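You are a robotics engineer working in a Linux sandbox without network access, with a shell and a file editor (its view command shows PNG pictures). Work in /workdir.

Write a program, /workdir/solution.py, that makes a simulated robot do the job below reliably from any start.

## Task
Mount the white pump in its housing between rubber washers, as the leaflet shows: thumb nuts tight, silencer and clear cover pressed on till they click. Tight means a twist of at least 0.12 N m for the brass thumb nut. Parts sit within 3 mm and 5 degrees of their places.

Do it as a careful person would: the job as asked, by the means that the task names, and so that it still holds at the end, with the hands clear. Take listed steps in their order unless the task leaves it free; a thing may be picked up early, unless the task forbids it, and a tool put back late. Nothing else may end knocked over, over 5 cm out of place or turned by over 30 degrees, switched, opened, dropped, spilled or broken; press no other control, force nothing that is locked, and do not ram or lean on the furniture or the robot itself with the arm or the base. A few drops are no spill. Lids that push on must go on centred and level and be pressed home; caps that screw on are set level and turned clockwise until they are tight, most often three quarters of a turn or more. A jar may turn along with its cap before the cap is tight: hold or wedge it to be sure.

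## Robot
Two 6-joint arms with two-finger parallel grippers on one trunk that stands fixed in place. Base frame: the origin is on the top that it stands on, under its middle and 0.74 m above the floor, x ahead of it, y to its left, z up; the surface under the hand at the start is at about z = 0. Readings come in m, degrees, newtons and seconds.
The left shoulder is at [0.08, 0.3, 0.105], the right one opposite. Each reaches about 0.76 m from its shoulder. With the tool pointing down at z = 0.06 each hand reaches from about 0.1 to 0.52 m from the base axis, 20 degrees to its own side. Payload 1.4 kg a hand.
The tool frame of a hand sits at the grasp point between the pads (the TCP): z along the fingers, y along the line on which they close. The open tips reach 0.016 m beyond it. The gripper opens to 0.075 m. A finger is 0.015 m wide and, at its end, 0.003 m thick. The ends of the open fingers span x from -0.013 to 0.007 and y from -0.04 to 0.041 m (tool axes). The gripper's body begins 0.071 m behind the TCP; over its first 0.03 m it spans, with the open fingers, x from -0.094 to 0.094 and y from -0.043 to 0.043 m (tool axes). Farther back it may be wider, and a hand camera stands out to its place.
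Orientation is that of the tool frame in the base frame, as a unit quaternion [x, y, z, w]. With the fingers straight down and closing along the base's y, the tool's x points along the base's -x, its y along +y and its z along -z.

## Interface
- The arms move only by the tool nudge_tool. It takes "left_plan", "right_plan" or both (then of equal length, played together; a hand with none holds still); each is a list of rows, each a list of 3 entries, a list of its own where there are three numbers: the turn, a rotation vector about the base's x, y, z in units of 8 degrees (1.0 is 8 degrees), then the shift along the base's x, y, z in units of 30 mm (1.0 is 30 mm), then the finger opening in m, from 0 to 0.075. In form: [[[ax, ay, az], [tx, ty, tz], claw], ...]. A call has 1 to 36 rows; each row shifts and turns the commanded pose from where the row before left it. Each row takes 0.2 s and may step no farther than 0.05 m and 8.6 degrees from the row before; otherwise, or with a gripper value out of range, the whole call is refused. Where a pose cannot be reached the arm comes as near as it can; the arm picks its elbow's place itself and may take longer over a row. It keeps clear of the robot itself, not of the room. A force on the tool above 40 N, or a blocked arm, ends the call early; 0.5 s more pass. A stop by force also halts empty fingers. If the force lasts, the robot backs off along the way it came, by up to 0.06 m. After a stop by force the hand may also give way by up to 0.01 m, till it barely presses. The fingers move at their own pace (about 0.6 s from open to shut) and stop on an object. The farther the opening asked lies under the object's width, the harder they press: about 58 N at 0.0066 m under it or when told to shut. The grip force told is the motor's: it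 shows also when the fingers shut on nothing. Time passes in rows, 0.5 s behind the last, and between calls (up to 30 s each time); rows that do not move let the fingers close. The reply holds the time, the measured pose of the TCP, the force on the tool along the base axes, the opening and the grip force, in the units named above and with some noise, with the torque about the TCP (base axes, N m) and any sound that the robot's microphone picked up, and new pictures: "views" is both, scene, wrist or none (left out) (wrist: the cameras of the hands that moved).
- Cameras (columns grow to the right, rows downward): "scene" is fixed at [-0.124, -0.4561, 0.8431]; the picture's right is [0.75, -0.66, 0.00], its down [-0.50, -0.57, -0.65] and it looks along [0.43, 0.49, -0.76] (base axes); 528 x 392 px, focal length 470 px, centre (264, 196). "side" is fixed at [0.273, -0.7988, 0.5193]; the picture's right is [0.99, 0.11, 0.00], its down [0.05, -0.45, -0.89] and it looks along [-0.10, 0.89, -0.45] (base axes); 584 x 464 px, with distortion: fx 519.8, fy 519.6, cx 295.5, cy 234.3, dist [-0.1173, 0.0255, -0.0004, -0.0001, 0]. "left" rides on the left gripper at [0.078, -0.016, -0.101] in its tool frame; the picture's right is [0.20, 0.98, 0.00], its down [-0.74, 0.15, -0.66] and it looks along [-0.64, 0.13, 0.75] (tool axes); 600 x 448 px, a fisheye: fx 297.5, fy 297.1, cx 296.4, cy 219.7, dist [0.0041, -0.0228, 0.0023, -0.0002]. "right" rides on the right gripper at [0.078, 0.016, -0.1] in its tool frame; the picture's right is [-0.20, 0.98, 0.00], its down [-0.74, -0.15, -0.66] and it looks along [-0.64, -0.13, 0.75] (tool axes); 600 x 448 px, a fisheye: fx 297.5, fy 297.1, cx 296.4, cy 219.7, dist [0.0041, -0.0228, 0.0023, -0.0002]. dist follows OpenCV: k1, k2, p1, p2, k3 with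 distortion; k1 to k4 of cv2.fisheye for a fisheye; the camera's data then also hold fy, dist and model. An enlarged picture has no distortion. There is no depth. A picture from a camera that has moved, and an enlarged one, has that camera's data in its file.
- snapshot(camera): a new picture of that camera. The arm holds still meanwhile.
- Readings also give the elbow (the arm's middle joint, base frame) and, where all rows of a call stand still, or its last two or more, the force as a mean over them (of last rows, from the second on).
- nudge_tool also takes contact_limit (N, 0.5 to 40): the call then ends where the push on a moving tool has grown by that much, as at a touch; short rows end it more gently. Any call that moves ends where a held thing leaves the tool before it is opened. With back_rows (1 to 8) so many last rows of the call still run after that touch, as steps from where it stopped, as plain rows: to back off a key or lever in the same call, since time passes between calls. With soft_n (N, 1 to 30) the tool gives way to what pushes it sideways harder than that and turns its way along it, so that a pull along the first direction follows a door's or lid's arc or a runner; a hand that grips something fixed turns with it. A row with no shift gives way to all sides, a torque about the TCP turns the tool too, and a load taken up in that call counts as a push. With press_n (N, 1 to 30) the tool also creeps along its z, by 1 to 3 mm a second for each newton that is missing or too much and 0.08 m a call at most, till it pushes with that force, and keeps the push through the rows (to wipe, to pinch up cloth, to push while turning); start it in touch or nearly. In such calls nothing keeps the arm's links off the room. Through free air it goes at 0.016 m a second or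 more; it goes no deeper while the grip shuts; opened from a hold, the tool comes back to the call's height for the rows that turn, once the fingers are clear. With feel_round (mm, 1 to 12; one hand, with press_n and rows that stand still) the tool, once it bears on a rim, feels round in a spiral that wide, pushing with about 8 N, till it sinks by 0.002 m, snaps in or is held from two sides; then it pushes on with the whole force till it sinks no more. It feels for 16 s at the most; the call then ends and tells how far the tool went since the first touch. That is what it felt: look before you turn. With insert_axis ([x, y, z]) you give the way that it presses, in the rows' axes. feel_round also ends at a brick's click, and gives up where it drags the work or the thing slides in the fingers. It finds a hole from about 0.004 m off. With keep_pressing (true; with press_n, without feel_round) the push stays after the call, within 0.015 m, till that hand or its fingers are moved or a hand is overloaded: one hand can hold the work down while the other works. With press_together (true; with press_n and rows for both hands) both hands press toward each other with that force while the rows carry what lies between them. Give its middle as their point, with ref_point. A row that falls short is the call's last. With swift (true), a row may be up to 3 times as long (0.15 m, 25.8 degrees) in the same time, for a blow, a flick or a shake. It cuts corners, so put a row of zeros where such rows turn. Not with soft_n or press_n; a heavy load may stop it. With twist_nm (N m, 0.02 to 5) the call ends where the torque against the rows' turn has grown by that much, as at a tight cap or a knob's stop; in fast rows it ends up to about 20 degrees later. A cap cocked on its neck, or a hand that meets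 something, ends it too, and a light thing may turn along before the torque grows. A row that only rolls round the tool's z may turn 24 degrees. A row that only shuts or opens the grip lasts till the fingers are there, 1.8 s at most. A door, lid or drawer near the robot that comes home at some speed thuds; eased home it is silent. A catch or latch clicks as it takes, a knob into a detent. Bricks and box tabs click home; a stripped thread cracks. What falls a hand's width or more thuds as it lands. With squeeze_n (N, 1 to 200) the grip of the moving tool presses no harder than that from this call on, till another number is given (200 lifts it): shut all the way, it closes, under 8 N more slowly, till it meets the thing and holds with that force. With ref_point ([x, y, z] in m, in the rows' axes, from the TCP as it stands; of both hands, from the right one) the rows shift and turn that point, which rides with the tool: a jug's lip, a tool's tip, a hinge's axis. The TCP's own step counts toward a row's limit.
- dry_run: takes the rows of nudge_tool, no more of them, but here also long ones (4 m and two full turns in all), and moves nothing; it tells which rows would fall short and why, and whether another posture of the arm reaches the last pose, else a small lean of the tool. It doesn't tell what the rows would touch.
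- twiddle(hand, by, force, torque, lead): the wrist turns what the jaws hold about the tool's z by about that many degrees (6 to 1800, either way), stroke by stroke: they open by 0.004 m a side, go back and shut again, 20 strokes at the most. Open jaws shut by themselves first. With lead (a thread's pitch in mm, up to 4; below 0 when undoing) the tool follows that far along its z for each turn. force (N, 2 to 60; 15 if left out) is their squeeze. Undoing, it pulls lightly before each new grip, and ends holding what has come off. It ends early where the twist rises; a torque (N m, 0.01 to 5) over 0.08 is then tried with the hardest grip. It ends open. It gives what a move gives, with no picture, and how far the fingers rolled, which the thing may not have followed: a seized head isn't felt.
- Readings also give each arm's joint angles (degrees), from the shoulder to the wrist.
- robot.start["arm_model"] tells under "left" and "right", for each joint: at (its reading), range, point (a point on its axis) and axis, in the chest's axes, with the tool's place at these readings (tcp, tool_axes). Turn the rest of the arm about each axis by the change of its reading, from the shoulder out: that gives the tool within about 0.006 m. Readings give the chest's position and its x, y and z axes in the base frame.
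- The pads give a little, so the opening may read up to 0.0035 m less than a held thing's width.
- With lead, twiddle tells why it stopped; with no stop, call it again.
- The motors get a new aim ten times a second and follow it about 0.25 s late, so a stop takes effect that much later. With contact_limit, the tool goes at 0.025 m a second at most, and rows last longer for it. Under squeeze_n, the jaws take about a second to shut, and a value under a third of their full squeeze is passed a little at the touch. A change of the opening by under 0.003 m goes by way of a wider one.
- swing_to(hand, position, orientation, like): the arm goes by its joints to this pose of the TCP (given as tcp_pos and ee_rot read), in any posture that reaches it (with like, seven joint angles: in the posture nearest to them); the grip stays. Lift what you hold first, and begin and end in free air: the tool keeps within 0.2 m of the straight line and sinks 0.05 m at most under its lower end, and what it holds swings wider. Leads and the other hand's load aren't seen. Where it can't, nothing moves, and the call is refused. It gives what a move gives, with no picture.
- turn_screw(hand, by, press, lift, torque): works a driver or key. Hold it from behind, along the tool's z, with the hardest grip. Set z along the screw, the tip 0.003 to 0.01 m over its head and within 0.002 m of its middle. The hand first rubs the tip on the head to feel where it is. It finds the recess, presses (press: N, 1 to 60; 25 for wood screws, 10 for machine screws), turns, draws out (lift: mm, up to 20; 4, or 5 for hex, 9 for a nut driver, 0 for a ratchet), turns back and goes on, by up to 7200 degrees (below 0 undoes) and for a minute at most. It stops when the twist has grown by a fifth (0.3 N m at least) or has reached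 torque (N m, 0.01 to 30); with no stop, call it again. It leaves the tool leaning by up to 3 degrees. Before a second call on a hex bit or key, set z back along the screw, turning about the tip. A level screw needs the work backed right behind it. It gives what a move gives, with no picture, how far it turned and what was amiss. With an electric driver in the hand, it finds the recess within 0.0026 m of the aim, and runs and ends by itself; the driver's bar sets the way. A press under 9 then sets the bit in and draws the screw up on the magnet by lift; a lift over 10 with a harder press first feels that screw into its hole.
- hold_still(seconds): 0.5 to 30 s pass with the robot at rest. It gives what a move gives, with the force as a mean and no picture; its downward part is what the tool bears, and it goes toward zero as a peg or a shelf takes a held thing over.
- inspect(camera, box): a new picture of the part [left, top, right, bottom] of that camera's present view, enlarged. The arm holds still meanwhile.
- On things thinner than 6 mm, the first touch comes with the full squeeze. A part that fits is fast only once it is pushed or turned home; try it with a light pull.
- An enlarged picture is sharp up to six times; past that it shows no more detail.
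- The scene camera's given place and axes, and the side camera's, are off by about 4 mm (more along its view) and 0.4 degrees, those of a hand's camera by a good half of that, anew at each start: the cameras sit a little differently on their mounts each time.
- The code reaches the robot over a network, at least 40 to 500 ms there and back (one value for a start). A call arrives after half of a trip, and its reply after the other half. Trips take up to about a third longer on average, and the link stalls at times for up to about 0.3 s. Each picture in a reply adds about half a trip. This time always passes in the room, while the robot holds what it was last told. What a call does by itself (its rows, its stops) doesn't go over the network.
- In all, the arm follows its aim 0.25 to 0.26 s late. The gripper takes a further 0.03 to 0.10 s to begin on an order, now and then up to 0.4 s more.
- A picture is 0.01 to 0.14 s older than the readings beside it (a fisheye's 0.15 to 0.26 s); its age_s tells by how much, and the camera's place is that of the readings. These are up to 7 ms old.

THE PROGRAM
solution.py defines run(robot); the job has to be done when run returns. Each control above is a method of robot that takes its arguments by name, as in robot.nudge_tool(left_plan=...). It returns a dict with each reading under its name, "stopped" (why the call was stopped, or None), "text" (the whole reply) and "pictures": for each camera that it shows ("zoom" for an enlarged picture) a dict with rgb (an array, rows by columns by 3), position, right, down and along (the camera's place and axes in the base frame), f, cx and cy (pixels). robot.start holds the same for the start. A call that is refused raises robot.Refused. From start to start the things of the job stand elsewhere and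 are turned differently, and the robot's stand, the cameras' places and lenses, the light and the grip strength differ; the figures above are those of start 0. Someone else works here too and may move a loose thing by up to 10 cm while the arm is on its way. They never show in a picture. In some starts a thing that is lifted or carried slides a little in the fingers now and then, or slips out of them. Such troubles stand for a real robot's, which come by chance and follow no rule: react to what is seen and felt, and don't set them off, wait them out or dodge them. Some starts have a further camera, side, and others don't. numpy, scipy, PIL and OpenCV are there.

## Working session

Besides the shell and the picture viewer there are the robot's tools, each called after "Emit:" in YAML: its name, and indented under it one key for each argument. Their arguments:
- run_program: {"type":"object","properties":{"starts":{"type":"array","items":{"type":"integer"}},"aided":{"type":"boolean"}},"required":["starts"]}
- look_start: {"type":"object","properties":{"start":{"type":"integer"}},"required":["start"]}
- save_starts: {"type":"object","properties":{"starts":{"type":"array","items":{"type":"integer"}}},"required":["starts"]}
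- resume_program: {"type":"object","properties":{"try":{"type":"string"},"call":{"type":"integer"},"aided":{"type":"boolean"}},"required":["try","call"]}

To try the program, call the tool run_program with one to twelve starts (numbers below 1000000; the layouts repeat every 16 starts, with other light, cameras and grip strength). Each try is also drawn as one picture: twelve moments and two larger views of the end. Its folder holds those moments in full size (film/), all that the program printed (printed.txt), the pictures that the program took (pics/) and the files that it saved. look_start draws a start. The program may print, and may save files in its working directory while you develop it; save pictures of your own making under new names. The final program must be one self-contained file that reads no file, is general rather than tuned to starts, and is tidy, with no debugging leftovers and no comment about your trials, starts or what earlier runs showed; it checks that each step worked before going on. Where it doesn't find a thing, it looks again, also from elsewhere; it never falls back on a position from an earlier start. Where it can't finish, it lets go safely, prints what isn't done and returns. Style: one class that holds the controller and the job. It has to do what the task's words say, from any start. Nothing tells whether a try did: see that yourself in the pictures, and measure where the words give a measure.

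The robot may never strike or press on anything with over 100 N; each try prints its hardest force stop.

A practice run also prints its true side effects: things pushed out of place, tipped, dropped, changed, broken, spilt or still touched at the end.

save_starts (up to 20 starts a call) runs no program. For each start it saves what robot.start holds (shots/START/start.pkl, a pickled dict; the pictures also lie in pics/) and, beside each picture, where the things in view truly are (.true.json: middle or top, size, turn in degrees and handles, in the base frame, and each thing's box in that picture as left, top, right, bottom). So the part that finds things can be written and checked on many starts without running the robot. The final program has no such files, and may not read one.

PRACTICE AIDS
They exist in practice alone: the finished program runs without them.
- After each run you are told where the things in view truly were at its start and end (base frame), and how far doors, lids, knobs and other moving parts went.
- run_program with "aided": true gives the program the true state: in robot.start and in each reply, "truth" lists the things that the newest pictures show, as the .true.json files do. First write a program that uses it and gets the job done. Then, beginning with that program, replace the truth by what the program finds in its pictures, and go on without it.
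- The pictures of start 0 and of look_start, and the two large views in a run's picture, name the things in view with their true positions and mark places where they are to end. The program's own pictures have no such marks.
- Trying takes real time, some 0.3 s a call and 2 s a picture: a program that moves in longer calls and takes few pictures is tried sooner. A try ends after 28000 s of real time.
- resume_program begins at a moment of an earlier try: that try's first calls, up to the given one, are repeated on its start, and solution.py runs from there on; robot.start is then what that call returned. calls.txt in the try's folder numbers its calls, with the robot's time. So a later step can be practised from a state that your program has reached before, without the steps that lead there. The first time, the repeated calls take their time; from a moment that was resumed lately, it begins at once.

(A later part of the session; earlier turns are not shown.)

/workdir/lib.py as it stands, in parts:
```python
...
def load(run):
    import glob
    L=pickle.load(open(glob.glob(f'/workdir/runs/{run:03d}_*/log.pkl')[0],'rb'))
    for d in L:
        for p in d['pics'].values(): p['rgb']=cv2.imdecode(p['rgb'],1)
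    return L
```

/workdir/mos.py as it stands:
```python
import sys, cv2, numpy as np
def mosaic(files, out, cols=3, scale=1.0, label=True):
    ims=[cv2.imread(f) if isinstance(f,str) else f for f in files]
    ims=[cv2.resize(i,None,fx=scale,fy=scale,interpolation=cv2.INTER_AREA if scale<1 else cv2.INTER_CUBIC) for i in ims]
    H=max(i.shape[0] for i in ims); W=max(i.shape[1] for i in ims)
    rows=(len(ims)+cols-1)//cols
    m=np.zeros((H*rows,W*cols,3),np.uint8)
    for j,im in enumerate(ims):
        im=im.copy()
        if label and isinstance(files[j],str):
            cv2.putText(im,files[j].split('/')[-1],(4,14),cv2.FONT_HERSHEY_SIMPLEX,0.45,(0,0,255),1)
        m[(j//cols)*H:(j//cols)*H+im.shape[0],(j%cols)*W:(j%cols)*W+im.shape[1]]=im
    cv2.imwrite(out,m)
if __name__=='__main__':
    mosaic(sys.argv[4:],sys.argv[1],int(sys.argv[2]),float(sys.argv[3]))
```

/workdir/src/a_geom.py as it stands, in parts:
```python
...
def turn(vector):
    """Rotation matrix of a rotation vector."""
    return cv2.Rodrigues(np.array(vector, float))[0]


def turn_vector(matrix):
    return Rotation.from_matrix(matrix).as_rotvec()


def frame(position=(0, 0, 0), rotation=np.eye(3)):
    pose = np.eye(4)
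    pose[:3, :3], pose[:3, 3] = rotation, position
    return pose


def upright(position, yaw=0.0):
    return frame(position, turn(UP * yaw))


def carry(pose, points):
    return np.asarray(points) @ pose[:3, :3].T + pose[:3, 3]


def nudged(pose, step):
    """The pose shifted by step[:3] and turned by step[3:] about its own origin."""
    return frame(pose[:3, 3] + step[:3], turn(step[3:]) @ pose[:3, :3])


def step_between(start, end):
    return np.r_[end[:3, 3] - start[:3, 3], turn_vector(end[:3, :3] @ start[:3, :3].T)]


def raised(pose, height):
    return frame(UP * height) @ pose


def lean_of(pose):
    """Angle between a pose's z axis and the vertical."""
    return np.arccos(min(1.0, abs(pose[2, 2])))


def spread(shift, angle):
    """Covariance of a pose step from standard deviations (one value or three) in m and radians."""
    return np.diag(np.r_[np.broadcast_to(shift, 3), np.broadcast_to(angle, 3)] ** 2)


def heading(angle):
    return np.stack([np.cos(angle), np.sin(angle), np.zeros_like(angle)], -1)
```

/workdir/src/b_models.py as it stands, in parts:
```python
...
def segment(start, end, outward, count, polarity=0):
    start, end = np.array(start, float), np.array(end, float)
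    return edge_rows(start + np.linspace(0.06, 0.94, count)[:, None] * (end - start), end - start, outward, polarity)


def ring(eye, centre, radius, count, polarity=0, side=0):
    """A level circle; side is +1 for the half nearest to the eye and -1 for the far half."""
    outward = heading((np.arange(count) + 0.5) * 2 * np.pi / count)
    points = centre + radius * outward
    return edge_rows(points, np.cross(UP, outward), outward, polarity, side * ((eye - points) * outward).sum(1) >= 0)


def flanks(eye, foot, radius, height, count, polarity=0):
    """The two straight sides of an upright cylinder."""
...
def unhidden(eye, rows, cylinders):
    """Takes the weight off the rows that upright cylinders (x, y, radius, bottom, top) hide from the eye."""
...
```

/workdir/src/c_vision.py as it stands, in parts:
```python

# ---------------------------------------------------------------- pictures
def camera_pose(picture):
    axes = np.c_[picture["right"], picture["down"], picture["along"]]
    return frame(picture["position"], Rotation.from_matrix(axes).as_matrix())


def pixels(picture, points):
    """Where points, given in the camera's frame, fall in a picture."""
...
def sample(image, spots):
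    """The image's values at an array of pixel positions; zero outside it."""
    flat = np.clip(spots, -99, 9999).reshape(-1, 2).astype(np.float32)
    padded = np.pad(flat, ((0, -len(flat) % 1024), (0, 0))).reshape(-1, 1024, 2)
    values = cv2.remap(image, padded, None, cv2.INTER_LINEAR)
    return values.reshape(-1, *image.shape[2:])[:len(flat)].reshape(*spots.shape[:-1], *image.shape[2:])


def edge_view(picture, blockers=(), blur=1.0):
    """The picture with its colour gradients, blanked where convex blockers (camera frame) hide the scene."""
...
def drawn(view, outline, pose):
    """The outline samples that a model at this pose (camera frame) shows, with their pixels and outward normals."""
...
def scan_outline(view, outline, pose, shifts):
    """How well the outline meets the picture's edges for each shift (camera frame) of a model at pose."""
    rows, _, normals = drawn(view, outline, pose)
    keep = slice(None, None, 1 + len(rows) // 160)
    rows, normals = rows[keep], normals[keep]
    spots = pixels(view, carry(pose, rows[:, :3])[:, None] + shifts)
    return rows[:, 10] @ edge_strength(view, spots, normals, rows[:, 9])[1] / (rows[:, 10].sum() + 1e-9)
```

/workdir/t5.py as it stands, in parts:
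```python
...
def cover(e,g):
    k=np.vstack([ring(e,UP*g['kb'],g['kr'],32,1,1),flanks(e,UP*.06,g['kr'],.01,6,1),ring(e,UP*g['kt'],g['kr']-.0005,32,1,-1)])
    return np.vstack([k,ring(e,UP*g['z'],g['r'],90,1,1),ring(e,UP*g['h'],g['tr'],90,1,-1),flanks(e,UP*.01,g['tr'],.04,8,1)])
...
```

```bash
cd /workdir; df -h . | tail -1
cat > src/head.py <<'E'
"""Mounts the white pump in its housing: washers, pump, washers, thumb nuts, silencer, cover.

The arms' readings are some millimetres and degrees off, so all fine work is steered by the hand cameras: outlines
of the fingers, the housing and the parts are fitted to enlarged pictures, and a Kalman filter learns each arm's errors.
"""
from functools import partial
from types import SimpleNamespace

import cv2
import numpy as np
from numpy.linalg import inv, norm
from scipy.spatial.transform import Rotation

MM = 0.001
DEG = np.pi / 180
UP = np.array([0.0, 0.0, 1.0])
EDGE_CONTRAST = 0.07
E
python - <<'E'
s=open('src/a_geom.py').read()
s=s.replace("return Rotation.from_matrix(matrix).as_rotvec()","return cv2.Rodrigues(matrix)[0].ravel()")
s+='''

def bearing(vector):
    return np.arctan2(vector[1], vector[0])


def wrapped(angle, period=2 * np.pi):
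    return (angle + period / 2) % period - period / 2


def gap(a, b):
    """Level distance between two poses."""
    return norm(a[:2, 3] - b[:2, 3])


def tool_axes(yaw, tilt):
    """Fingers down with the hand camera looking toward yaw, and the tips swung that way by tilt."""
    return turn(UP * yaw) @ turn([0, -tilt, 0]) @ np.diag([-1.0, 1.0, -1.0])


def forward(arm, joints):
    """The tool's pose by the arm's model, and its Jacobian."""
    rotation, shift = np.eye(3), np.zeros(3)
    axes, points = np.empty((6, 3)), np.empty((6, 3))
    for i, angle in enumerate(joints - arm.rest):
        axes[i], points[i] = rotation @ arm.axes[i], rotation @ arm.points[i] + shift
        rotation = rotation @ turn(arm.axes[i] * angle)
        shift = points[i] - rotation @ arm.points[i]
    pose = frame(shift, rotation) @ arm.rest_pose
    return pose, np.c_[np.cross(axes, pose[:3, 3] - points), axes].T
'''
open('src/a_geom.py','w').write(s)
E
cat > src/b_shapes.py <<'E'


# ---------------------------------------------------------------- the things' shapes, each in its own frame
STUDS = 43 * MM * heading(np.radians([0, 120, 240]))
FLANGE_TOP, BOSS_TOP, STUD_TOP = 51.5 * MM, 58.8 * MM, 88.9 * MM
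PUMP_PLATE, PUMP_TOP, NIPPLE_TOP = 2.4 * MM, 16 * MM, 24 * MM
HOUSING_BULK = [(0, 0, 55 * MM, 0, 40 * MM), (0, 0, 65 * MM, 38 * MM, 50 * MM), (0, 0, 59 * MM, 40 * MM, 57 * MM)]
STUD_BULK = [(x, y, 3.5 * MM, BOSS_TOP, STUD_TOP) for x, y, _ in STUDS]

# Corners of a finger in the tool's frame, with y counted outward from its pad.
FINGER_TIP = 15.6 * MM
FINGER_BACK = MM * np.array([[5.2, 0, 15.2], [5.9, 2.67, 15.65], [6.07, 7.56, -12.55], [6.6, 21.25, -46.6]])
FINGER_PAD = MM * np.array([[5.2, 0, 15.2], [-5.3, 0, 15.1], [-20.1, 0, -1.6], [-37, 0, -36.6]])
FINGER_ROOT = MM * np.array([[8, 0, -71], [8, 30, -71], [8, 27, -55], [-50, 0, -71]])


def turned_part(profile, polarity=0):
    return partial(lathe, profile=MM * np.array(profile), count=48, polarity=polarity)


def housing_outline(eye, bulk=()):
    """bulk holds the cylinders of the parts that are mounted."""
    plate = []
    for way in heading(np.radians([0, 90, 180, 270])):
        aside = np.cross(UP, way)
        middle = 80 * MM * way + UP * (0 if eye @ way > 80 * MM else 4 * MM)
        plate += [segment(middle - 78 * MM * aside, middle + 78 * MM * aside, way, 30, 1),
                  ring(eye, 66 * MM * (way + aside) + UP * 5.6 * MM, 4.3 * MM, 10, -1)]
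    rows = [unhidden(eye, np.vstack(plate), HOUSING_BULK),
            unhidden(eye, ring(eye, UP * FLANGE_TOP, 64 * MM, 80), [(0, 0, 60 * MM, FLANGE_TOP, 58 * MM)]),
            ring(eye, UP * 58.4 * MM, 56.6 * MM, 60, 1, -1), ring(eye, UP * 58.4 * MM, 58.7 * MM, 60, 0, -1),
            ring(eye, UP * BOSS_TOP, 11 * MM, 16, 0, 1)]
    rows += [ring(eye, stud + UP * BOSS_TOP, 10 * MM, 20, -1) for stud in STUDS]
    rows = [unhidden(eye, np.vstack(rows), STUD_BULK)]
    for stud in STUDS:
        rows += [flanks(eye, stud + UP * BOSS_TOP, 2.5 * MM, 29 * MM, 10),
                 ring(eye, stud + UP * STUD_TOP, 1.8 * MM, 10, 0, -1)]
    return unhidden(eye, np.vstack(rows), bulk)


def pump_outline(eye):
    rows = [ring(eye, UP * 3.7 * MM, 21.5 * MM, 48, 0, 1)]
    for stud in STUDS:
        way = stud / norm(stud)
        ear = ring(eye, stud + UP * PUMP_PLATE, 9 * MM, 28)
        ear[:, 10] *= ear[:, 6:9] @ way > -0.6
        rows += [ear, ring(eye, stud + UP * PUMP_PLATE, 3 * MM, 14)]
        for aside in (np.cross(UP, way), np.cross(way, UP)):
            edge = 6.9 * MM * aside + UP * PUMP_PLATE
            rows.append(segment(edge + 22 * MM * way, edge + 36 * MM * way, aside, 6))
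    rows = unhidden(eye, np.vstack(rows), [(0, 0, 18.5 * MM, 0, PUMP_TOP)])
    return np.vstack([rows, ring(eye, UP * PUMP_TOP, 17.8 * MM, 48), flanks(eye, UP * 4 * MM, 18 * MM, 11 * MM, 4)])


def cover_outline(eye):
    return np.vstack([ring(eye, UP * 57.5 * MM, 13.7 * MM, 32, 1, 1), ring(eye, UP * 71.7 * MM, 13.3 * MM, 32, 1, -1),
                      flanks(eye, UP * 58 * MM, 13.7 * MM, 13 * MM, 6, 1), ring(eye, 0 * UP, 63.5 * MM, 90, 1, 1),
                      flanks(eye, UP * 5 * MM, 63.2 * MM, 45 * MM, 8, 1)])


def on_finger(corners, side, opening):
    return (corners + [0, opening / 2, 0]) * [1, side, 1]


def finger_outline(eye, opening):
    rows = []
    for side in (-1, 1):
        back, pad = on_finger(FINGER_BACK, side, opening), on_finger(FINGER_PAD, side, opening)
        rows += [segment(a, b, [0, side, 1], count, 1) for a, b, count in zip(back, back[1:], (3, 12, 14))]
        rows += [segment(a, b, [0, -side, 0], count, 1) for a, b, count in zip(pad, pad[1:], (6, 10, 12))]
    return np.vstack(rows)


def gripper_hulls(opening):
    """Convex pieces, in the tool's frame, that make up what the hand camera sees of the gripper."""
    pieces = (np.r_[FINGER_BACK[:3], FINGER_PAD], np.r_[FINGER_BACK[2:], FINGER_PAD[2:], FINGER_ROOT])
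    body = MM * np.array([[x, y, z] for x in (-50, -20, 15) for y in (-85, -40, 0, 40, 85) for z in (-69, -115)])
    return [body] + [on_finger(piece, side, opening) for piece in pieces for side in (-1, 1)]


def gripper_points(opening):
    """Points all over the side of the gripper that faces the work."""
    edges = [np.linspace(a, b, 6) for chain in (FINGER_BACK, FINGER_PAD, FINGER_PAD + [0, 3 * MM, 0])
             for a, b in zip(chain, chain[1:])]
    body = [[x, y, z] for x in np.linspace(-94, 94, 9) for y in np.linspace(-86, 86, 9) for z in (-71, -125)
            if min(abs(x), abs(y)) < 48]
    return np.vstack([on_finger(np.vstack(edges), side, opening) for side in (-1, 1)] + [MM * np.array(body)])


def part(outline, bulk, width, room, tips, squeeze):
    """bulk: cylinders that enclose it. It is gripped across width with the tips that far above its foot; in mm."""
    bulk = MM * np.array(bulk, float)
    return SimpleNamespace(outline=outline, bulk=bulk, height=bulk[:, 4].max(), width=width * MM, tips=tips * MM,
                           radius=(norm(bulk[:, :2], axis=1) + bulk[:, 2]).max(), opening=(width + 2 * room) * MM,
                           squeeze=squeeze)


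PARTS = {
    "washer": part(turned_part([(0, 0), (8.9, 0), (9.5, 0.6), (9.5, 8.4), (8.9, 9), (3.9, 9), (2.9, 8.2), (2.9, 0)], 1),
                   [(0, 0, 9.7, 0, 9)], width=19, room=4.5, tips=2.2, squeeze=20),
    "pump": part(pump_outline, [(0, 0, 22, 0, 4), (0, 0, 18.5, 0, 16), (0, 0, 4, 0, 24)]
                 + [(x * k, y * k, 9.5, 0, 2.4) for x, y, _ in STUDS / MM for k in (0.65, 1)],
                 width=36, room=7, tips=6, squeeze=30),
    "nut": part(turned_part([(0, 0), (9, 0), (9, 11.2), (8.2, 12), (3.3, 12), (2.5, 11.2), (2.5, 0)]),
                [(0, 0, 9.3, 0, 12)], width=18, room=6, tips=3, squeeze=25),
    "silencer": part(turned_part([(0, 0), (8, 0), (8, 14), (6.5, 16), (0, 16)]),
                     [(0, 0, 8.2, 0, 16)], width=16, room=6, tips=5, squeeze=30),
    "cover": part(cover_outline, [(0, 0, 64, 0, 57.5), (0, 0, 14, 57.5, 72)], width=27.5, room=8, tips=60, squeeze=45),
}


def bulk_of(thing):
    """The cylinders that enclose an upright part, in the frame in which its pose is given."""
    bulk = PARTS[thing.kind].bulk.copy()
    bulk[:, :2] = bulk[:, :2] @ thing.pose[:2, :2].T + thing.pose[:2, 3]
    bulk[:, 3:] += thing.pose[2, 3]
    return list(bulk)


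def hulls_of(kind, pose):
    circle = heading(np.radians(np.arange(0, 360, 20)))
    return [carry(pose, np.vstack([[x, y, z] + radius * circle for z in heights]))
            for x, y, radius, *heights in PARTS[kind].bulk]


def clearance(points, cylinders):
    """How far the points stay from the nearest of some cylinders that stand on the table."""
    cylinders = np.array(cylinders)
    aside = norm(points[:, None, :2] - cylinders[:, :2], axis=2) - cylinders[:, 2]
    return np.maximum(aside, points[:, 2:] - cylinders[:, 4]).min()
E
cat > src/e_arm.py <<'E'


# ---------------------------------------------------------------- the robot
TRAVEL_HEIGHT = 0.135
FRICTION_PLAY = np.radians([0.2, 0.28, 0.32, 0.28, 0.16, 0.16])
GEAR_PLAY = 0.12 * DEG
JOINT_MARGIN = 1.2 * DEG
PINCH = MM * np.array([-1.0, 0.0, 11.6])
FIXTURES = [(0, 0, 0.055, 0, 0.06), (0, 0, 0.025, 0, 1), (0.06, 0.3, 0.04, 0, 0.17), (0.06, -0.3, 0.04, 0, 0.17)]

# What the filter learns of an arm: per joint an offset, a sag, a gain and a gear play; then an offset of the tool,
# and a last small error that holds only near the posture in which it was seen.
ARM_ERRORS = np.r_[np.radians([2, 2, 2, 2, 2, 2]), np.radians([0, 3, 3, 3, 1, 0]), np.full(6, 0.006),
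                   np.radians([0.08, 0.02, 0.02, 0.04, 0.04, 0.04]), np.full(3, 0.8 * MM), np.full(3, 0.3 * DEG),
                   np.full(3, 1.0 * MM), np.full(3, 0.35 * DEG)]
USUAL_ERRORS = np.r_[np.zeros(6), np.radians([0, 2, 1, 0, 0, 0]), np.zeros(6), GEAR_PLAY, np.zeros(17)]


class Unfinished(Exception):
    """The job cannot be carried on."""


class PumpJob:
    """The controller of both arms and the steps of the job."""

    def __init__(self, robot):
        self.robot = robot
        self.errors = np.r_[np.zeros(3), USUAL_ERRORS, USUAL_ERRORS]
        self.doubt = np.diag(np.r_[0.03, 0.03, 0.1, ARM_ERRORS, ARM_ERRORS] ** 2)
        self.arms = [self.make_arm(robot.start, hand, i) for i, hand in enumerate(("right", "left"))]
        self.loose, self.mounted = [], []
        self.note(robot.start)

    # ------------------------------------------------------------ readings and the arms' true poses
    @staticmethod
    def told_pose(reply, hand):
        return frame(reply[hand + "_tcp_pos"], Rotation.from_quat(reply[hand + "_ee_rot"]).as_matrix())

    def make_arm(self, start, hand, index):
        model, lens = start["arm_model"][hand], start["pictures"][hand]
        chest = frame(start["chest position"], np.transpose(start["chest axes"]))
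        used = norm(model["axis"], axis=1) > 0.5
        axes = np.array(model["axis"])[used] @ chest[:3, :3].T
        rest = np.radians(model["at"])[used]
        mount = inv(self.told_pose(start, hand)) @ camera_pose(lens)
        return SimpleNamespace(
            hand=hand, side=2 * index - 1, used=used, rest=rest, limits=np.radians(model["range"])[used].T,
            axes=axes / norm(axes, axis=1, keepdims=True), points=carry(chest, model["point"])[used],
            rest_pose=chest @ frame(model["tcp"], Rotation.from_matrix(np.transpose(model["tool_axes"])).as_matrix()),
            states=3 + len(ARM_ERRORS) * index + np.arange(len(ARM_ERRORS)), joints=rest, seen_at=rest,
            friction=np.zeros(6), slack=np.zeros(6), lens=lens, told_mount=mount, mount=mount, opening=0.075,
            held=None, parked=False)

    def note(self, reply):
        """Takes in the readings of a reply."""
        for arm in self.arms:
            arm.width, arm.grip = reply[arm.hand + "_grip_width"], reply[arm.hand + "_grasp_force"]
            joints = np.radians(reply[arm.hand + "_joint angles"])[arm.used]
            self.note_pose(arm, self.told_pose(reply, arm.hand), joints)
        return reply

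    @staticmethod
    def note_pose(arm, told, joints):
        for _ in range(2):
            pose, jacobian = forward(arm, joints)
            joints = joints + np.linalg.lstsq(jacobian, step_between(pose, told), rcond=1e-3)[0]
        moved, arm.joints = joints - arm.joints, joints
        arm.slack = np.clip(arm.slack + moved / GEAR_PLAY, -1, 1)
        arm.friction = np.where(abs(moved) > 0.25 * DEG, FRICTION_PLAY * np.sign(moved), arm.friction - moved)

    @staticmethod
    def joint_errors(arm, joints, jacobian):
        """The matrix that takes an arm's first 24 error states to the errors of its joints."""
        return np.hstack([np.diag(cause) for cause in (np.ones(6), -jacobian[2], joints - arm.rest, -arm.slack)])

    @staticmethod
    def nearness(arm, joints):
        return np.exp(-(norm((joints - arm.seen_at) * [1, 1, 1, 1, 1, 0.5]) / 0.6) ** 2)

    def true_pose(self, arm, joints):
        errors = self.errors[arm.states]
        jacobian = forward(arm, joints)[1]
        pose = forward(arm, joints + self.joint_errors(arm, joints, jacobian) @ errors[:24])[0]
        return nudged(pose @ nudged(np.eye(4), errors[24:30]), errors[30:] * self.nearness(arm, joints)), jacobian

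    def pose(self, arm):
        return self.true_pose(arm, arm.joints)[0]

    def housing(self):
        return upright([*self.errors[:2], 0], self.errors[2])

    def solve(self, arm, goal, joints=None):
        """Joints that bring the tool to the goal, and what is left over; at a joint's limit the tool leans."""
        if joints is None:
            joints = arm.rest.copy()
            joints[0] += arm.axes[0, 2] * bearing(goal[:3, 3] - arm.points[0])
        low, high = arm.limits[0] + JOINT_MARGIN, arm.limits[1] - JOINT_MARGIN
        weights = np.array([1, 1, 1, 0.03, 0.03, 0.03])
        for _ in range(25):
            pose, jacobian = self.true_pose(arm, joints)
            miss = step_between(pose, goal)
            free = np.ones(6)
            for _ in range(2):
                slopes = weights[:, None] * jacobian * free
                change = np.linalg.solve(slopes.T @ slopes + 1e-6 * np.eye(6), slopes.T @ (weights * miss))
                free = free * ~((joints <= low) & (change < 0) | (joints >= high) & (change > 0))
            joints = np.clip(joints + change / max(1, 2 * abs(change).max()), low, high)
            if abs(change).max() < 1e-4:
                break
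        return joints, miss

    def reaches(self, arm, goal):
        miss = self.solve(arm, goal)[1]
        return norm(miss[:3]) < 0.5 * MM and norm(miss[3:]) < 0.2 * DEG

    # ------------------------------------------------------------ moving
    def play(self, arm, steps, **options):
        rows = [[list(step[3:] / (8 * DEG)), list(step[:3] / 0.03), float(arm.opening)] for step in steps]
        return self.note(self.robot.nudge_tool(**{arm.hand + "_plan": rows}, **options))

    def drive(self, arm, path, pace=0.03, rest=0, **options):
        """Leads the joints along a path, with the command ahead by what friction and gear play will take."""
        wanted = path[-1] - arm.joints
        way = np.sign(wanted) * (abs(wanted) > 0.03 * DEG)
        friction = np.clip(arm.friction, -FRICTION_PLAY, FRICTION_PLAY)
        gears = self.errors[arm.states[18:24]].clip(0, 0.3 * DEG)
        lead = abs(way) * (FRICTION_PLAY * way - friction + gears * (way - arm.slack))
        poses = [forward(arm, joints)[0] for joints in [arm.joints] + [joints + lead for joints in path]]
        steps = []
        for step in map(step_between, poses, poses[1:]):
            count = int(np.ceil(max(norm(step[:3]) / pace, norm(step[3:]) / (8 * DEG), 1e-6)))
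            steps += [step / count] * count
        steps += [np.zeros(6)] * rest
        for first in range(0, len(steps), 36):
            reply = self.play(arm, steps[first:first + 36], **options)
            if reply["stopped"]:
                break
        arm.friction = np.clip(friction + wanted + lead - (arm.joints - path[-1] + wanted), -FRICTION_PLAY, FRICTION_PLAY)
        arm.parked = False
        return reply

    def line(self, arm, goal, **options):
        """Moves the tool straight to a true pose."""
        start, joints, path = self.pose(arm), arm.joints, []
        step = step_between(start, goal)
        count = int(np.ceil(max(norm(step[:3]) / 0.02, norm(step[3:]) / (7 * DEG), 1e-6)))
        for share in np.arange(1, count + 1) / count:
            joints = self.solve(arm, nudged(start, share * step), joints)[0]
            path.append(joints)
        return self.drive(arm, path, **options)

    def settle(self, arm, goal, within=0.7 * MM, tries=4):
        """Moves to a pose in free air and corrects until the readings agree with it."""
        for _ in range(tries):
            self.line(arm, goal, rest=1)
            miss = step_between(self.pose(arm), goal)
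            if norm(miss[:3] * [1, 1, 0.6]) < within and norm(miss[3:]) < 0.8 * DEG:
                break

    def travel(self, arm, goal):
        """Goes up to a safe height, swings across by the joints, and comes straight down to the goal."""
        for other in self.arms:
            if other is not arm and not other.parked:
                self.park(other)
        self.cross(arm, goal)

    def cross(self, arm, goal):
        height = TRAVEL_HEIGHT + (PARTS[arm.held.kind].tips if arm.held else 0)
        if self.pose(arm)[2, 3] < height - 0.01:
            self.line(arm, raised(self.pose(arm), height - self.pose(arm)[2, 3]))
        end = self.solve(arm, raised(goal, max(0, height - goal[2, 3])))[0]
        count = int(np.ceil(max(abs(end - arm.joints) / np.radians([4, 4, 4, 6, 6, 7])) + 1e-6))
        path = []
        for joints in np.linspace(arm.joints, end, count + 1)[1:]:
            pose = self.true_pose(arm, joints)[0]
            path.append(self.solve(arm, raised(pose, max(0, height - pose[2, 3])), joints)[0])
        self.drive(arm, path)
        if goal[2, 3] < height:
            self.line(arm, goal)

    def park(self, arm):
        yaw = 30 * DEG * arm.side
        self.cross(arm, frame(arm.points[0] * [1, 1, 0] + 0.25 * heading(yaw) + 0.17 * UP, tool_axes(yaw, 10 * DEG)))
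        arm.parked = True

    def set_opening(self, arm, opening, **options):
        arm.opening = opening
        return self.play(arm, [np.zeros(6)] * 3, **options)
E
cat > src/f_see.py <<'E'

    # ------------------------------------------------------------ seeing
    def camera(self, arm):
        return self.pose(arm) @ arm.mount

    def zoom(self, arm, point, radius):
        """An enlarged picture, by the hand's camera, of a ball about a point."""
        centre = carry(inv(self.camera(arm)), point)
        flat = centre[:2] / max(centre[2], 0.03)
        half = radius / max(centre[2], 0.03) * np.sqrt(1 + flat @ flat)
        corners = pixels(arm.lens, np.array([[*(flat + half * np.array([u, v])), 1] for u in (-1, 1) for v in (-1, 1)]))
        size = np.array(arm.lens["rgb"].shape[1::-1])
        low = np.clip([corners[:2, 0].max(), corners[::2, 1].max()], 0, size - 60)
        high = np.clip([corners[2:, 0].min(), corners[1::2, 1].min()], low + 60, size)
        picture = self.robot.inspect(camera=arm.hand, box=[int(edge) for edge in (*low, *high)])["pictures"]["zoom"]
        self.note_pose(arm, camera_pose(picture) @ inv(arm.told_mount), arm.joints)
        return picture

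    @staticmethod
    def in_the_way(arm, with_load=True):
        """What hides the scene from the hand's camera, as convex pieces in the camera's frame."""
        hulls = gripper_hulls(arm.width)
        if arm.held and with_load:
            hulls += hulls_of(arm.held.kind, arm.held.pose)[arm.held.kind == "cover":]
        return [carry(inv(arm.mount), hull) for hull in hulls]

    def calibrate_camera(self, arm):
        """Finds how the camera sits on the hand from its picture of the open fingers."""
        outline, tool = partial(finger_outline, opening=arm.width), inv(arm.told_mount)
        shifts = shift_grid(9 * MM, 0.5 * MM)
        shift = shifts[scan_outline(edge_view(arm.lens, blur=2), outline, tool, shifts).argmax()]
        step = np.r_[tool[:3, :3].T @ shift, 0, 0, 0]
        for picture in (arm.lens, self.zoom(arm, self.pose(arm)[:3, 3], 0.062)):
            fit = fit_outline(edge_view(picture), outline, lambda step: tool @ nudged(np.eye(4), step),
                              spread(3 * MM, 0.3 * DEG), step, (4, 3, 2, 2, 1.5, 1, 1))
            step = fit.step
        if fit.score > 0.5:
            arm.mount = inv(tool @ nudged(np.eye(4), step))
        return fit.score > 0.5

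    def housing_slopes(self, arm):
        """Lets the filter's local error fade with the way gone, and tells how its states move the tool against
        the housing."""
        local, keep = arm.states[30:], self.nearness(arm, arm.joints)
        self.errors[local] *= keep
        self.doubt[local] *= keep
        self.doubt[:, local] *= keep
        self.doubt[local, local] += (1.1 - keep ** 2) * ARM_ERRORS[30:] ** 2
        arm.seen_at = arm.joints
        pose, jacobian = self.true_pose(arm, arm.joints)
        slopes = np.zeros((6, len(self.errors)))
        slopes[:, arm.states] = np.hstack([jacobian @ self.joint_errors(arm, arm.joints, jacobian),
                                           np.kron(np.eye(2), pose[:3, :3]), np.eye(6)])
        slopes[:2, :2] = -np.eye(2)
        slopes[:, 2] = -np.r_[np.cross(UP, pose[:3, 3] - self.housing()[:3, 3]), UP]
        return slopes

    def fit_housing(self, arm, picture):
        """Corrects the filter by a picture of the housing; tells whether the housing was recognised."""
        outline = partial(housing_outline, bulk=[piece for thing in self.mounted for piece in bulk_of(thing)])
        view, slopes = edge_view(picture, self.in_the_way(arm)), self.housing_slopes(arm)
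        pose, housing, prior = self.pose(arm), self.housing(), slopes @ self.doubt @ slopes.T

        def pose_of(step):
            return inv(nudged(pose, step) @ arm.mount) @ housing

        fit = fit_outline(view, outline, pose_of, 4 * prior, widths=(6, 4, 3, 2, 1.5, 1, 1))
        if fit.score < 0.45:
            blurred, shifts = edge_view(picture, self.in_the_way(arm), 3), shift_grid(0.045, 1.5 * MM)
            scores = scan_outline(blurred, outline, pose_of(np.zeros(6)), shifts @ (pose @ arm.mount)[:3, :3])
            fits = [fit_outline(view, outline, pose_of, 4 * prior + spread(3 * MM, DEG), np.r_[-shift, 0, 0, 0],
                                (14, 12, 10, 8, 6, 4, 3, 2, 1.5, 1, 1)) for shift in peaks(shifts, scores, 5, 6 * MM)]
            fit = max(fits, key=lambda fit: fit.score)
        if fit.score < 0.4:
            return False
        gain = self.doubt @ slopes.T @ inv(prior)
        self.errors += gain @ fit.step
        self.doubt -= gain @ (prior - inv(inv(prior) + fit.information)) @ gain.T
        self.errors[arm.states[30:]] += step_between(
            self.pose(arm), self.housing() @ inv(housing) @ nudged(pose, fit.step))
        return True

    def fit_part(self, arm, picture, kind, pose, prior, search=0.0, bulk=()):
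        """Fits a part near a pose in the world, after a search so far around it. Returns its pose and its score."""
        camera, blockers = self.camera(arm), self.in_the_way(arm, with_load=False)
        view, starts = edge_view(picture, blockers), [pose]

        def outline(eye):
            rows = PARTS[kind].outline(eye)
            rows[:, 10] = unhidden(carry(pose, eye), np.c_[carry(pose, rows[:, :3]), rows[:, 3:]], bulk)[:, 10]
            return rows

        if search:
            blurred, shifts = edge_view(picture, blockers, 2.5), shift_grid(search, 0.7 * MM)
            turns = [pose @ upright(0, yaw) for yaw in (np.radians(np.arange(0, 120, 3)) if kind == "pump" else [0])]
            scores = np.array([scan_outline(blurred, outline, inv(camera) @ turned, shifts @ camera[:3, :3])
                               for turned in turns])
            found = peaks(np.c_[shifts, scores.argmax(0) * 1e-9], scores.max(0), 3, 3 * MM)
            starts = [frame(shift[:3]) @ turns[round(shift[3] * 1e9)] for shift in found]
        results = []
        for start in starts:
            fit = fit_outline(view, outline, lambda step: inv(camera) @ nudged(start, step), prior,
                              widths=(8, 6, 4, 3, 2, 1.5, 1, 1))
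            results.append((nudged(start, fit.step), fit.score * min(1, fit.shown / 0.3)))
        return max(results, key=lambda result: result[1])

    def viewpoint(self, arm, point, yaw, distance):
        """The least tilted pose within reach from which the hand's camera has a point in its free field."""
        sight = arm.mount[:3, 3] + distance * np.array([-np.sin(20 * DEG), 0, np.cos(20 * DEG)])
        for tilt in np.radians(np.arange(0, 56, 8)):
            axes = tool_axes(yaw, tilt)
            pose = frame(point - axes @ sight, axes)
            pose[2, 3] = max(pose[2, 3], TRAVEL_HEIGHT + 0.01)
            if self.reaches(arm, pose):
                return pose
        return None

    def calibrate_arm(self, arm):
        """Looks at the housing from several sides; tells whether it was recognised."""
        seen = 0
        for swing, distance in ((0, 0.26), (45, 0.22), (-45, 0.22), (0, 0.34)):
            middle = self.housing()[:3, 3] + 0.04 * UP
            pose = self.viewpoint(arm, middle, bearing(middle - arm.points[0]) + swing * DEG, distance)
            if pose is not None:
                self.travel(arm, pose)
                self.play(arm, [np.zeros(6)])
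                seen += self.fit_housing(arm, self.zoom(arm, middle, 0.11 if seen else 0.14))
        return seen >= 2
E
cat >> src/c_vision.py <<'E'


def shift_grid(reach, pitch):
    steps = np.arange(-reach, reach + pitch / 2, pitch)
    grid = np.stack(np.meshgrid(steps, steps, [0.0]), -1).reshape(-1, 3)
    return grid[norm(grid, axis=1) <= reach + pitch / 2]


def peaks(places, scores, count, apart):
    """The best places that lie some way apart."""
    scores, found = scores.copy(), []
    for _ in range(count):
        found.append(places[scores.argmax()])
        scores[norm(places - found[-1], axis=1) < apart] = -np.inf
    return found
E
cat > build.py <<'E'
"""build.py [final | devfile]: concatenates src/ into solution.py"""
import sys,glob
ORDER=['head','a_geom','b_models','b_shapes','c_vision','d_find','e_arm','f_see','g_find','h_pick','i_job']
def source():
    return ''.join(open(f).read() for n in ORDER for f in glob.glob(f'/workdir/src/{n}.py'))
if __name__=='__main__':
    s=source()
    if sys.argv[1]!='final':
        s+='\n'+open('/workdir/devkit.py').read()+'\n'+''.join(open(f).read() for f in sys.argv[1:])
    open('/workdir/solution.py','w').write(s)
E
cat > devkit.py <<'E'
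import pickle, time, traceback, os
np.set_printoptions(linewidth=200, suppress=True, precision=2)
def _pack(r):
    d={k:v for k,v in r.items() if k!='pictures'}
    d['pictures']={c:{**p,'rgb':cv2.imencode('.png',p['rgb'])[1]} for c,p in r.get('pictures',{}).items()}
    return d
def _unpack(r):
    return {**r,'pictures':{c:{**p,'rgb':cv2.imdecode(p['rgb'],1)} for c,p in r['pictures'].items()}}
class Recorder:
    def __init__(s,robot): s._r=robot; s.start=robot.start; s.Refused=robot.Refused; s.log=[('start',{},_pack(robot.start))]; s.pics=0
    def __getattr__(s,name):
        def call(**kw):
            try: r=getattr(s._r,name)(**kw)
            except s.Refused as e: s.log.append((name,kw,str(e))); print('REFUSED',name,e); raise
            s.log.append((name,kw,_pack(r))); s.pics+=len(r.get('pictures',{}))
            if r.get('stopped'): print(f'  #{len(s.log)-1} {name} stopped:',r['stopped'])
            for line in r.get('text','').split('\n'):
                if 'sound' in line or 'heard' in line: print(f'  #{len(s.log)-1}',line)
            return r
        return call
    def save(s): pickle.dump(s.log,open('log.pkl','wb'))
class EndOfLog(BaseException): pass
class Replay:
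    class Refused(Exception): pass
    def __init__(s,path,stop=None): s.L=pickle.load(open(path,'rb')); s.start=_unpack(s.L[0][2]); s.log=[0]; s.stop=stop or len(s.L); s.pics=0
    def __getattr__(s,name):
        def call(**kw):
            i=len(s.log)
            if i>=s.stop or s.L[i][0]!=name: raise EndOfLog(i)
            s.log.append(0)
            if isinstance(s.L[i][2],str): raise s.Refused(s.L[i][2])
            return _unpack(s.L[i][2])
        return call
    def save(s): pass
def overlay(view,outline,pose,size=400,text=''):
    sp=drawn(view,outline,pose)[1]
    if not len(sp): sp=np.array([[0,0],[600,600.]])
    lo,hi=sp.min(0).clip(0,600),sp.max(0).clip(0,600); c=(lo+hi)/2; w=max((hi-lo).max()*.62,20); sc=size/2/w
    M=np.array([[sc,0,size/2-c[0]*sc],[0,sc,size/2-c[1]*sc]])
    im=cv2.warpAffine((255*(view['rgb'][:,:,::-1]/255.)**.7).astype(np.uint8),M,(size,size),flags=cv2.INTER_CUBIC)
    for u,fr in zip(np.clip(sp*sc+M[:,2],-999,9999),sample(view['free'],sp)): cv2.circle(im,tuple(np.round(u*16).astype(int)),12,(0,0,255) if fr>.5 else (255,128,0),-1,cv2.LINE_AA,4)
    cv2.putText(im,text,(3,13),0,.45,(0,255,0),1,cv2.LINE_AA); return im
FITS=[]; _fit=fit_outline
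def fit_outline(view,outline,pose_of,*a,**k):
    f=_fit(view,outline,pose_of,*a,**k); FITS.append((f.score,view,outline,pose_of(f.step),f)); return f
def mm(v): return np.round(np.asarray(v)*1000,1)
def st(s): return f'{mm(s[:3])}mm {np.round(np.degrees(s[3:]),1)}deg'
class Dev(PumpJob):
    out='.'
    def n(self): return len(self.robot.log)-1
    def shot(self,tag):
        if FITS:
            sc,v,o,T,f=max(FITS,key=lambda x:x[0]); os.makedirs(self.out+'/fit',exist_ok=True)
            cv2.imwrite(f'{self.out}/fit/{self.n():04d}_{tag}.jpg',overlay(v,o,T,text=f'{self.n()} {tag} {sc:.2f} {f.shown:.2f}')); k=len(FITS); FITS.clear(); return f'{sc:.2f}/{f.shown:.2f}'+(f' x{k}' if k>1 else '')
    def calibrate_camera(self,arm):
        r=super().calibrate_camera(arm); del FITS[:-1]; print(f'#{self.n()} mount',arm.hand,self.shot('fingers'),st(step_between(arm.told_mount,arm.mount))); return r
    def fit_housing(self,arm,picture):
        a=inv(self.housing())@self.pose(arm); r=super().fit_housing(arm,picture)
        print(f'#{self.n()} housing',arm.hand,self.shot('housing'),st(step_between(a,inv(self.housing())@self.pose(arm))),'' if r else 'FAILED'); return r
    def fit_part(self,arm,picture,kind,pose,*a,**k):
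        r=super().fit_part(arm,picture,kind,pose,*a,**k); print(f'#{self.n()} {kind}',self.shot(kind),'at',mm(r[0][:3,3]),'moved',st(step_between(pose,r[0]))); return r
    def settle(self,arm,goal,*a,**k):
        n=self.n(); super().settle(arm,goal,*a,**k); print(f'#{self.n()} settle x{self.n()-n}',st(step_between(goal,self.pose(arm))))
def run(robot):
    rec=robot if isinstance(robot,Replay) else Recorder(robot); t=time.time()
    try: main(rec)
    except Exception: traceback.print_exc(); print(traceback.format_exc())
    finally: rec.save(); print('calls',len(rec.log),'pics',rec.pics,'real',round(time.time()-t),'cpu',round(time.process_time()))
E
cat > x1.py <<'E'
def truth_things(start):
    KIND={'thick rubber washer':'washer','white pump':'pump','brass thumb nut':'nut','clear pump cover':'cover','black pump housing':'housing'}
    return [SimpleNamespace(kind=KIND.get(t['name'],'silencer' if 'silencer' in t['name'] else t['name']),pose=upright([*t['centre'][:2],t['foot_top_z'][0]])) for t in start['truth']]
SURVEY=[(0,(0.30,-0.08),45),(0,(0.15,-0.12),110),(0,(0.36,-0.30),0),(0,(0.17,-0.36),60),(0,(0.28,-0.48),-35),(1,(0.22,0.08),-60),(1,(0.38,0.12),-30),(1,(0.40,0.30),0)]
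def main(robot):
    j=Dev(robot); T=truth_things(robot.start); H=[t for t in T if t.kind=='housing'][0]
    j.errors[:2]=H.pose[:2,3]+[.012,-.015]
    for arm in j.arms: j.calibrate_camera(arm)
    for arm in j.arms: j.calibrate_arm(arm); print(j.errors[:3]*1000,np.degrees(j.errors[arm.states[:24]]).reshape(4,6))
    for i,p,yaw in SURVEY:
        arm=j.arms[i]; v=j.viewpoint(arm,np.array([*p,0]),yaw*DEG,.3)
        if v is None: print('no view',p); continue
        j.travel(arm,v); r=j.play(arm,[np.zeros(6)],views='wrist'); print('view',p,mm(j.camera(arm)[:3,3]),lean_of(v)/DEG,mm(step_between(v,j.pose(arm))[:3]))
        robot.log[-1][2]['camera']=j.camera(arm); robot.log[-1][2]['blockers']=j.in_the_way(arm)
    j.park(arm); robot.snapshot(camera='scene')
E
python build.py x1.py; python -c "
import solution as S, pickle, numpy as np, time
class R: start=pickle.load(open('shots/2/start.pkl','rb'))
j=S.PumpJob(R); a=j.arms[0]; print(j.pose(a), np.degrees(a.joints))
t=time.time(); print(j.solve(a,S.frame([.36,-.02,.11],S.tool_axes(.7,0))),time.time()-t)
for i,p,y in S.SURVEY:
    v=j.viewpoint(j.arms[i],np.array([*p,0]),y*S.DEG,.3); print(p,None if v is None else (v[:3,3]*1000,S.lean_of(v)/S.DEG))
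"
```

```text
/dev/vda        252G  1.6G   80G   2% /
[[-1.    0.   -0.04  0.4 ]
 [ 0.    1.    0.01 -0.3 ]
 [ 0.04  0.01 -1.    0.11]
 [ 0.    0.    0.    1.  ]] [ 0.41 26.46 73.89 81.36 89.65  0.4 ]
(array([0.75, 0.74, 0.84, 1.51, 1.57, 0.05]), array([ 0.  ,  0.  ,  0.  , -0.02,  0.02,  0.  ])) 0.003022909164428711
(0.3, -0.08) (array([ 277.21, -126.57,  175.6 ]), np.float64(7.999999999999981))
(0.15, -0.12) (array([ 182.58, -160.34,  175.6 ]), np.float64(7.999999999999981))
(0.36, -0.3) (array([ 310.95, -316.81,  175.6 ]), np.float64(7.999999999999981))
(0.17, -0.36) None
(0.28, -0.48) (array([ 230.18, -465.64,  175.6 ]), np.float64(7.999999999999981))
(0.22, 0.08) (array([209.38, 130.73, 175.68]), np.float64(7.999999999999981))
(0.38, 0.12) (array([345.44, 158.62, 175.68]), np.float64(7.999999999999981))
(0.4, 0.3) (array([350.76, 316.17, 175.68]), np.float64(7.999999999999981))
```

```bash
cd /workdir; sed -i 's/(0,(0.17,-0.36),60)/(0,(0.21,-0.36),70)/' x1.py; python build.py x1.py
```

```text
(no output)
```

Emit:
run_program:
  starts: [3,13]
  aided: true

```text
start 3: the program ran to its end; ended at 80 s after 48 calls; force stops 0; side effects: none; picture: runs/008_start3/film.png
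truly, at the start (base frame, m): thick rubber washer middle [0.228, 0.25, 0.01], turned -110.0 degrees; thick rubber washer middle [0.213, 0.21, 0.01], turned -110.0 degrees; thick rubber washer middle [0.198, 0.171, 0.01], turned -110.0 degrees; thick rubber washer middle [0.267, 0.235, 0.01], turned -110.0 degrees; thick rubber washer middle [0.252, 0.196, 0.01], turned -110.0 degrees; thick rubber washer middle [0.238, 0.156, 0.01], turned -110.0 degrees; white pump middle [0.414, 0.151, 0.012], turned 159.0 degrees; brass thumb nut middle [0.276, -0.169, 0.006], turned -106.0 degrees; brass thumb nut middle [0.119, -0.171, 0.006], turned -55.0 degrees; brass thumb nut middle [0.195, -0.22, 0.006], turned -107.0 degrees; blue silencer middle [0.144, -0.337, 0.008], turned -113.0 degrees; clear pump cover middle [0.435, -0.214, 0.036], turned -89.0 degrees; yellow washer carrier middle [0.233, 0.203, 0.006], turned -110.0 degrees; black pump housing middle [0.32, -0.02, 0.056], turned -90.0 degrees; leaflet middle [0.619, -0.041, 0.133], turned -90.0 degrees
truly, at the end (base frame, m): thick rubber washer middle [0.228, 0.25, 0.01], turned -110.0 degrees; thick rubber washer middle [0.213, 0.21, 0.01], turned -110.0 degrees; thick rubber washer middle [0.198, 0.171, 0.01], turned -110.0 degrees; thick rubber washer middle [0.267, 0.235, 0.01], turned -110.0 degrees; thick rubber washer middle [0.252, 0.196, 0.01], turned -110.0 degrees; thick rubber washer middle [0.238, 0.156, 0.01], turned -110.0 degrees; white pump middle [0.414, 0.151, 0.012], turned 159.0 degrees; brass thumb nut middle [0.276, -0.169, 0.006], turned -106.0 degrees; brass thumb nut middle [0.119, -0.171, 0.006], turned -55.0 degrees; brass thumb nut middle [0.195, -0.22, 0.006], turned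 -107.0 degrees; blue silencer middle [0.144, -0.337, 0.008], turned -113.0 degrees; clear pump cover middle [0.435, -0.214, 0.036], turned -89.0 degrees; yellow washer carrier middle [0.233, 0.203, 0.006], turned -110.0 degrees; black pump housing middle [0.32, -0.02, 0.056], turned -90.0 degrees
#1 mount right 0.76/0.86 [0.1 1.  0.4]mm [0.  0.1 0.1]deg
#2 mount left 0.79/0.89 [ 4.3  0.8 -3.2]mm [-0.1  0.  -0. ]deg
#8 housing right 0.58/0.99 [ -1.9 -16.1   1.7]mm [ 4.1 -4.3 -2.1]deg 
#11 housing right 0.74/0.91 [7.2 6.3 2.6]mm [-2.3  2.6  0. ]deg 
#14 housing right 0.76/0.96 [5.  3.9 0.6]mm [-1.   1.8 -0.1]deg 
#17 housing right 0.78/0.95 [-0.1  3.9  0.4]mm [-1.1  0.3 -0.2]deg 
[349.32 -34.82 -62.75] [[-3.3  -0.15 -0.42 -1.92  0.41  2.25]
 [ 0.    0.95  0.37 -0.04 -0.01  0.  ]
 [-0.08 -0.14  0.01  0.05 -0.03 -0.06]
 [ 0.14 -0.    0.    0.02  0.    0.  ]]
#21 housing left 0.77/0.90 x6 [ 24.1 -21.1   7.2]mm [-3.1 -1.6 -2.7]deg 
#24 housing left 0.74/0.95 [ 1.3  1.3 -0.3]mm [-0.2 -0.1  0.1]deg 
#27 housing left 0.77/0.96 [2.5 1.5 0.5]mm [ 0.3 -0.   0.1]deg 
#30 housing left 0.79/0.95 [ 0.6  1.  -1.2]mm [-0.   0.3 -0.2]deg 
[334.71 -22.26 -11.58] [[-0.22  0.01 -0.94 -2.09 -0.92  0.47]
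 [ 0.    1.62  0.49  0.21 -0.03  0.  ]
 [-0.04 -0.01  0.08 -0.01  0.    0.04]
 [ 0.06 -0.    0.   -0.   -0.    0.  ]]
view (0.3, -0.08) [ 199.5 -181.   263.3] 7.999999999999981 [-1.5 -1.3 -2. ]
view (0.15, -0.12) [ 209.6 -285.9  244.5] 15.999999999999993 [-0.3 -0.1  1.8]
view (0.36, -0.3) [ 218.8 -301.1  263.1] 7.999999999999981 [ 0.9 -0.2 -0.7]
no view (0.21, -0.36)
view (0.28, -0.48) [ 165.5 -398.9  265.3] 7.999999999999981 [ 0.8 -0.7  1.2]
view (0.22, 0.08) [146.7 203.3 265. ] 7.999999999999981 [-3.1  1.3 -0. ]
view (0.38, 0.12) [257.8 191.3 265.5] 7.999999999999981 [-0.5  0.5  0.5]
view (0.4, 0.3) [260.6 297.6 264. ] 7.999999999999981 [ 1.3 -1.  -0.8]
calls 49 pics 18 real 94 cpu 3

start 13: the program ran to its end; ended at 78 s after 46 calls; force stops 0; side effects: none; picture: runs/008_start13/film.png
truly, at the start (base frame, m): thick rubber washer middle [0.148, 0.006, 0.01], turned 66.0 degrees; thick rubber washer middle [0.129, -0.057, 0.01], turned -103.0 degrees; thick rubber washer middle [0.128, -0.103, 0.01], turned 2.0 degrees; thick rubber washer middle [0.199, -0.025, 0.01], turned -104.0 degrees; thick rubber washer middle [0.189, -0.066, 0.01], turned -104.0 degrees; thick rubber washer middle [0.179, -0.106, 0.01], turned -104.0 degrees; white pump middle [0.395, -0.018, 0.012], turned -48.0 degrees; brass thumb nut middle [0.203, -0.329, 0.006], turned -113.0 degrees; brass thumb nut middle [0.195, -0.447, 0.006], turned -128.0 degrees; brass thumb nut middle [0.201, -0.515, 0.006], turned 75.0 degrees; blue silencer middle [0.114, -0.421, 0.008], turned 51.0 degrees; clear pump cover middle [0.372, -0.5, 0.036], turned 84.0 degrees; black pump housing middle [0.32, -0.22, 0.056], turned -90.0 degrees; leaflet middle [0.618,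 -0.279, 0.133], turned -89.0 degrees; yellow washer carrier middle [0.169, -0.061, 0.006], turned -104.0 degrees
truly, at the end (base frame, m): thick rubber washer middle [0.148, 0.006, 0.01], turned 66.0 degrees; thick rubber washer middle [0.129, -0.057, 0.01], turned -103.0 degrees; thick rubber washer middle [0.128, -0.103, 0.01], turned 2.0 degrees; thick rubber washer middle [0.199, -0.025, 0.01], turned -104.0 degrees; thick rubber washer middle [0.189, -0.066, 0.01], turned -104.0 degrees; thick rubber washer middle [0.179, -0.106, 0.01], turned -104.0 degrees; white pump middle [0.395, -0.018, 0.012], turned -48.0 degrees; brass thumb nut middle [0.203, -0.329, 0.006], turned -113.0 degrees; brass thumb nut middle [0.195, -0.447, 0.006], turned -128.0 degrees; brass thumb nut middle [0.201, -0.515, 0.006], turned 75.0 degrees; blue silencer middle [0.114, -0.421, 0.008], turned 51.0 degrees; clear pump cover middle [0.372, -0.5, 0.036], turned 84.0 degrees; black pump housing middle [0.32, -0.22, 0.056], turned -90.0 degrees; leaflet middle [0.618, -0.279, 0.133], turned -89.0 degrees; yellow washer carrier middle [0.169, -0.061, 0.006], turned -104.0 degrees
#1 mount right 0.75/0.88 [ 3.9 -2.  -1.4]mm [-0.3  0.   0.3]deg
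#2 mount left 0.77/0.85 [-3.4  0.1 -2.1]mm [ 0.1  0.  -0.1]deg
#8 housing right 0.76/0.92 x6 [ 11.  -12.    6.4]mm [ 0.1 -5.7  1. ]deg 
#11 housing right 0.78/0.94 [ 0.5 -0.7 -0.4]mm [ 0.3 -0.2 -0. ]deg 
#14 housing right 0.76/0.95 [ 0.  -0.1 -1.2]mm [ 0.1 -0.1  0.4]deg 
#17 housing right 0.76/1.00 [ 0.4 -0.4  0.6]mm [ 0.1  0.1 -0.2]deg 
[ 339.37 -222.24   -6.08] [[ 0.   -0.58 -0.73 -3.94  0.73 -0.83]
 [ 0.    0.9   0.55  0.74 -0.03  0.  ]
 [-0.06 -0.04  0.01 -0.02 -0.   -0.11]
 [ 0.12  0.   -0.   -0.    0.    0.  ]]
#21 housing left 0.81/0.96 x6 [20.3  5.7  2.2]mm [-0.4  2.5  0.5]deg 
#24 housing left 0.78/0.91 [ 0.5 -0.6 -2.4]mm [-0.3  0.1 -0.2]deg 
#27 housing left 0.79/0.84 [1.1 0.7 2.5]mm [ 0.5  0.2 -0. ]deg 
#30 housing left 0.81/0.95 [-0.3  1.  -0.5]mm [ 0.2  0.1 -0.1]deg 
[ 336.21 -213.24   30.49] [[-3.06  0.11  0.21  1.15 -2.25  0.95]
 [ 0.    1.07 -0.04  0.46  0.09  0.  ]
 [-0.    0.09  0.   -0.03 -0.11  0.  ]
 [ 0.09  0.   -0.    0.    0.    0.  ]]
view (0.3, -0.08) [ 199.  -184.1  264. ] 7.999999999999981 [-1.6 -4.9 -1.3]
no view (0.15, -0.12)
view (0.36, -0.3) [ 220.6 -298.4  263.8] 7.999999999999981 [ 1.9  1.1 -0.5]
no view (0.21, -0.36)
view (0.28, -0.48) [ 163.4 -398.5  265.6] 7.999999999999981 [-1.5  1.   0.4]
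view (0.22, 0.08) [168.7 165.3 282.6] 0.0 [-0.2 -3.8  0.7]
view (0.38, 0.12) [257.6 191.4 264.6] 7.999999999999981 [-0.2  0.7 -0. ]
view (0.4, 0.3) [260.6 297.3 263.9] 7.999999999999981 [ 1.2 -2.8 -1.2]
calls 47 pics 17 real 87 cpu 4
```

```bash
cd /workdir; ls runs/008_start3 runs/008_start3/fit; python mos.py tmp/m.png 4 0.75 $(ls runs/008_start3/pics/*.png | tail -8)  $(ls runs/008_start13/pics/*.png | tail -7)
```

```text
runs/008_start3:
calls.txt
film
film.png
fit
log.pkl
pics
printed.txt
solution.py

runs/008_start3/fit:
0001_fingers.jpg
0002_fingers.jpg
0008_housing.jpg
0011_housing.jpg
0014_housing.jpg
0017_housing.jpg
0021_housing.jpg
0024_housing.jpg
0027_housing.jpg
0030_housing.jpg
```

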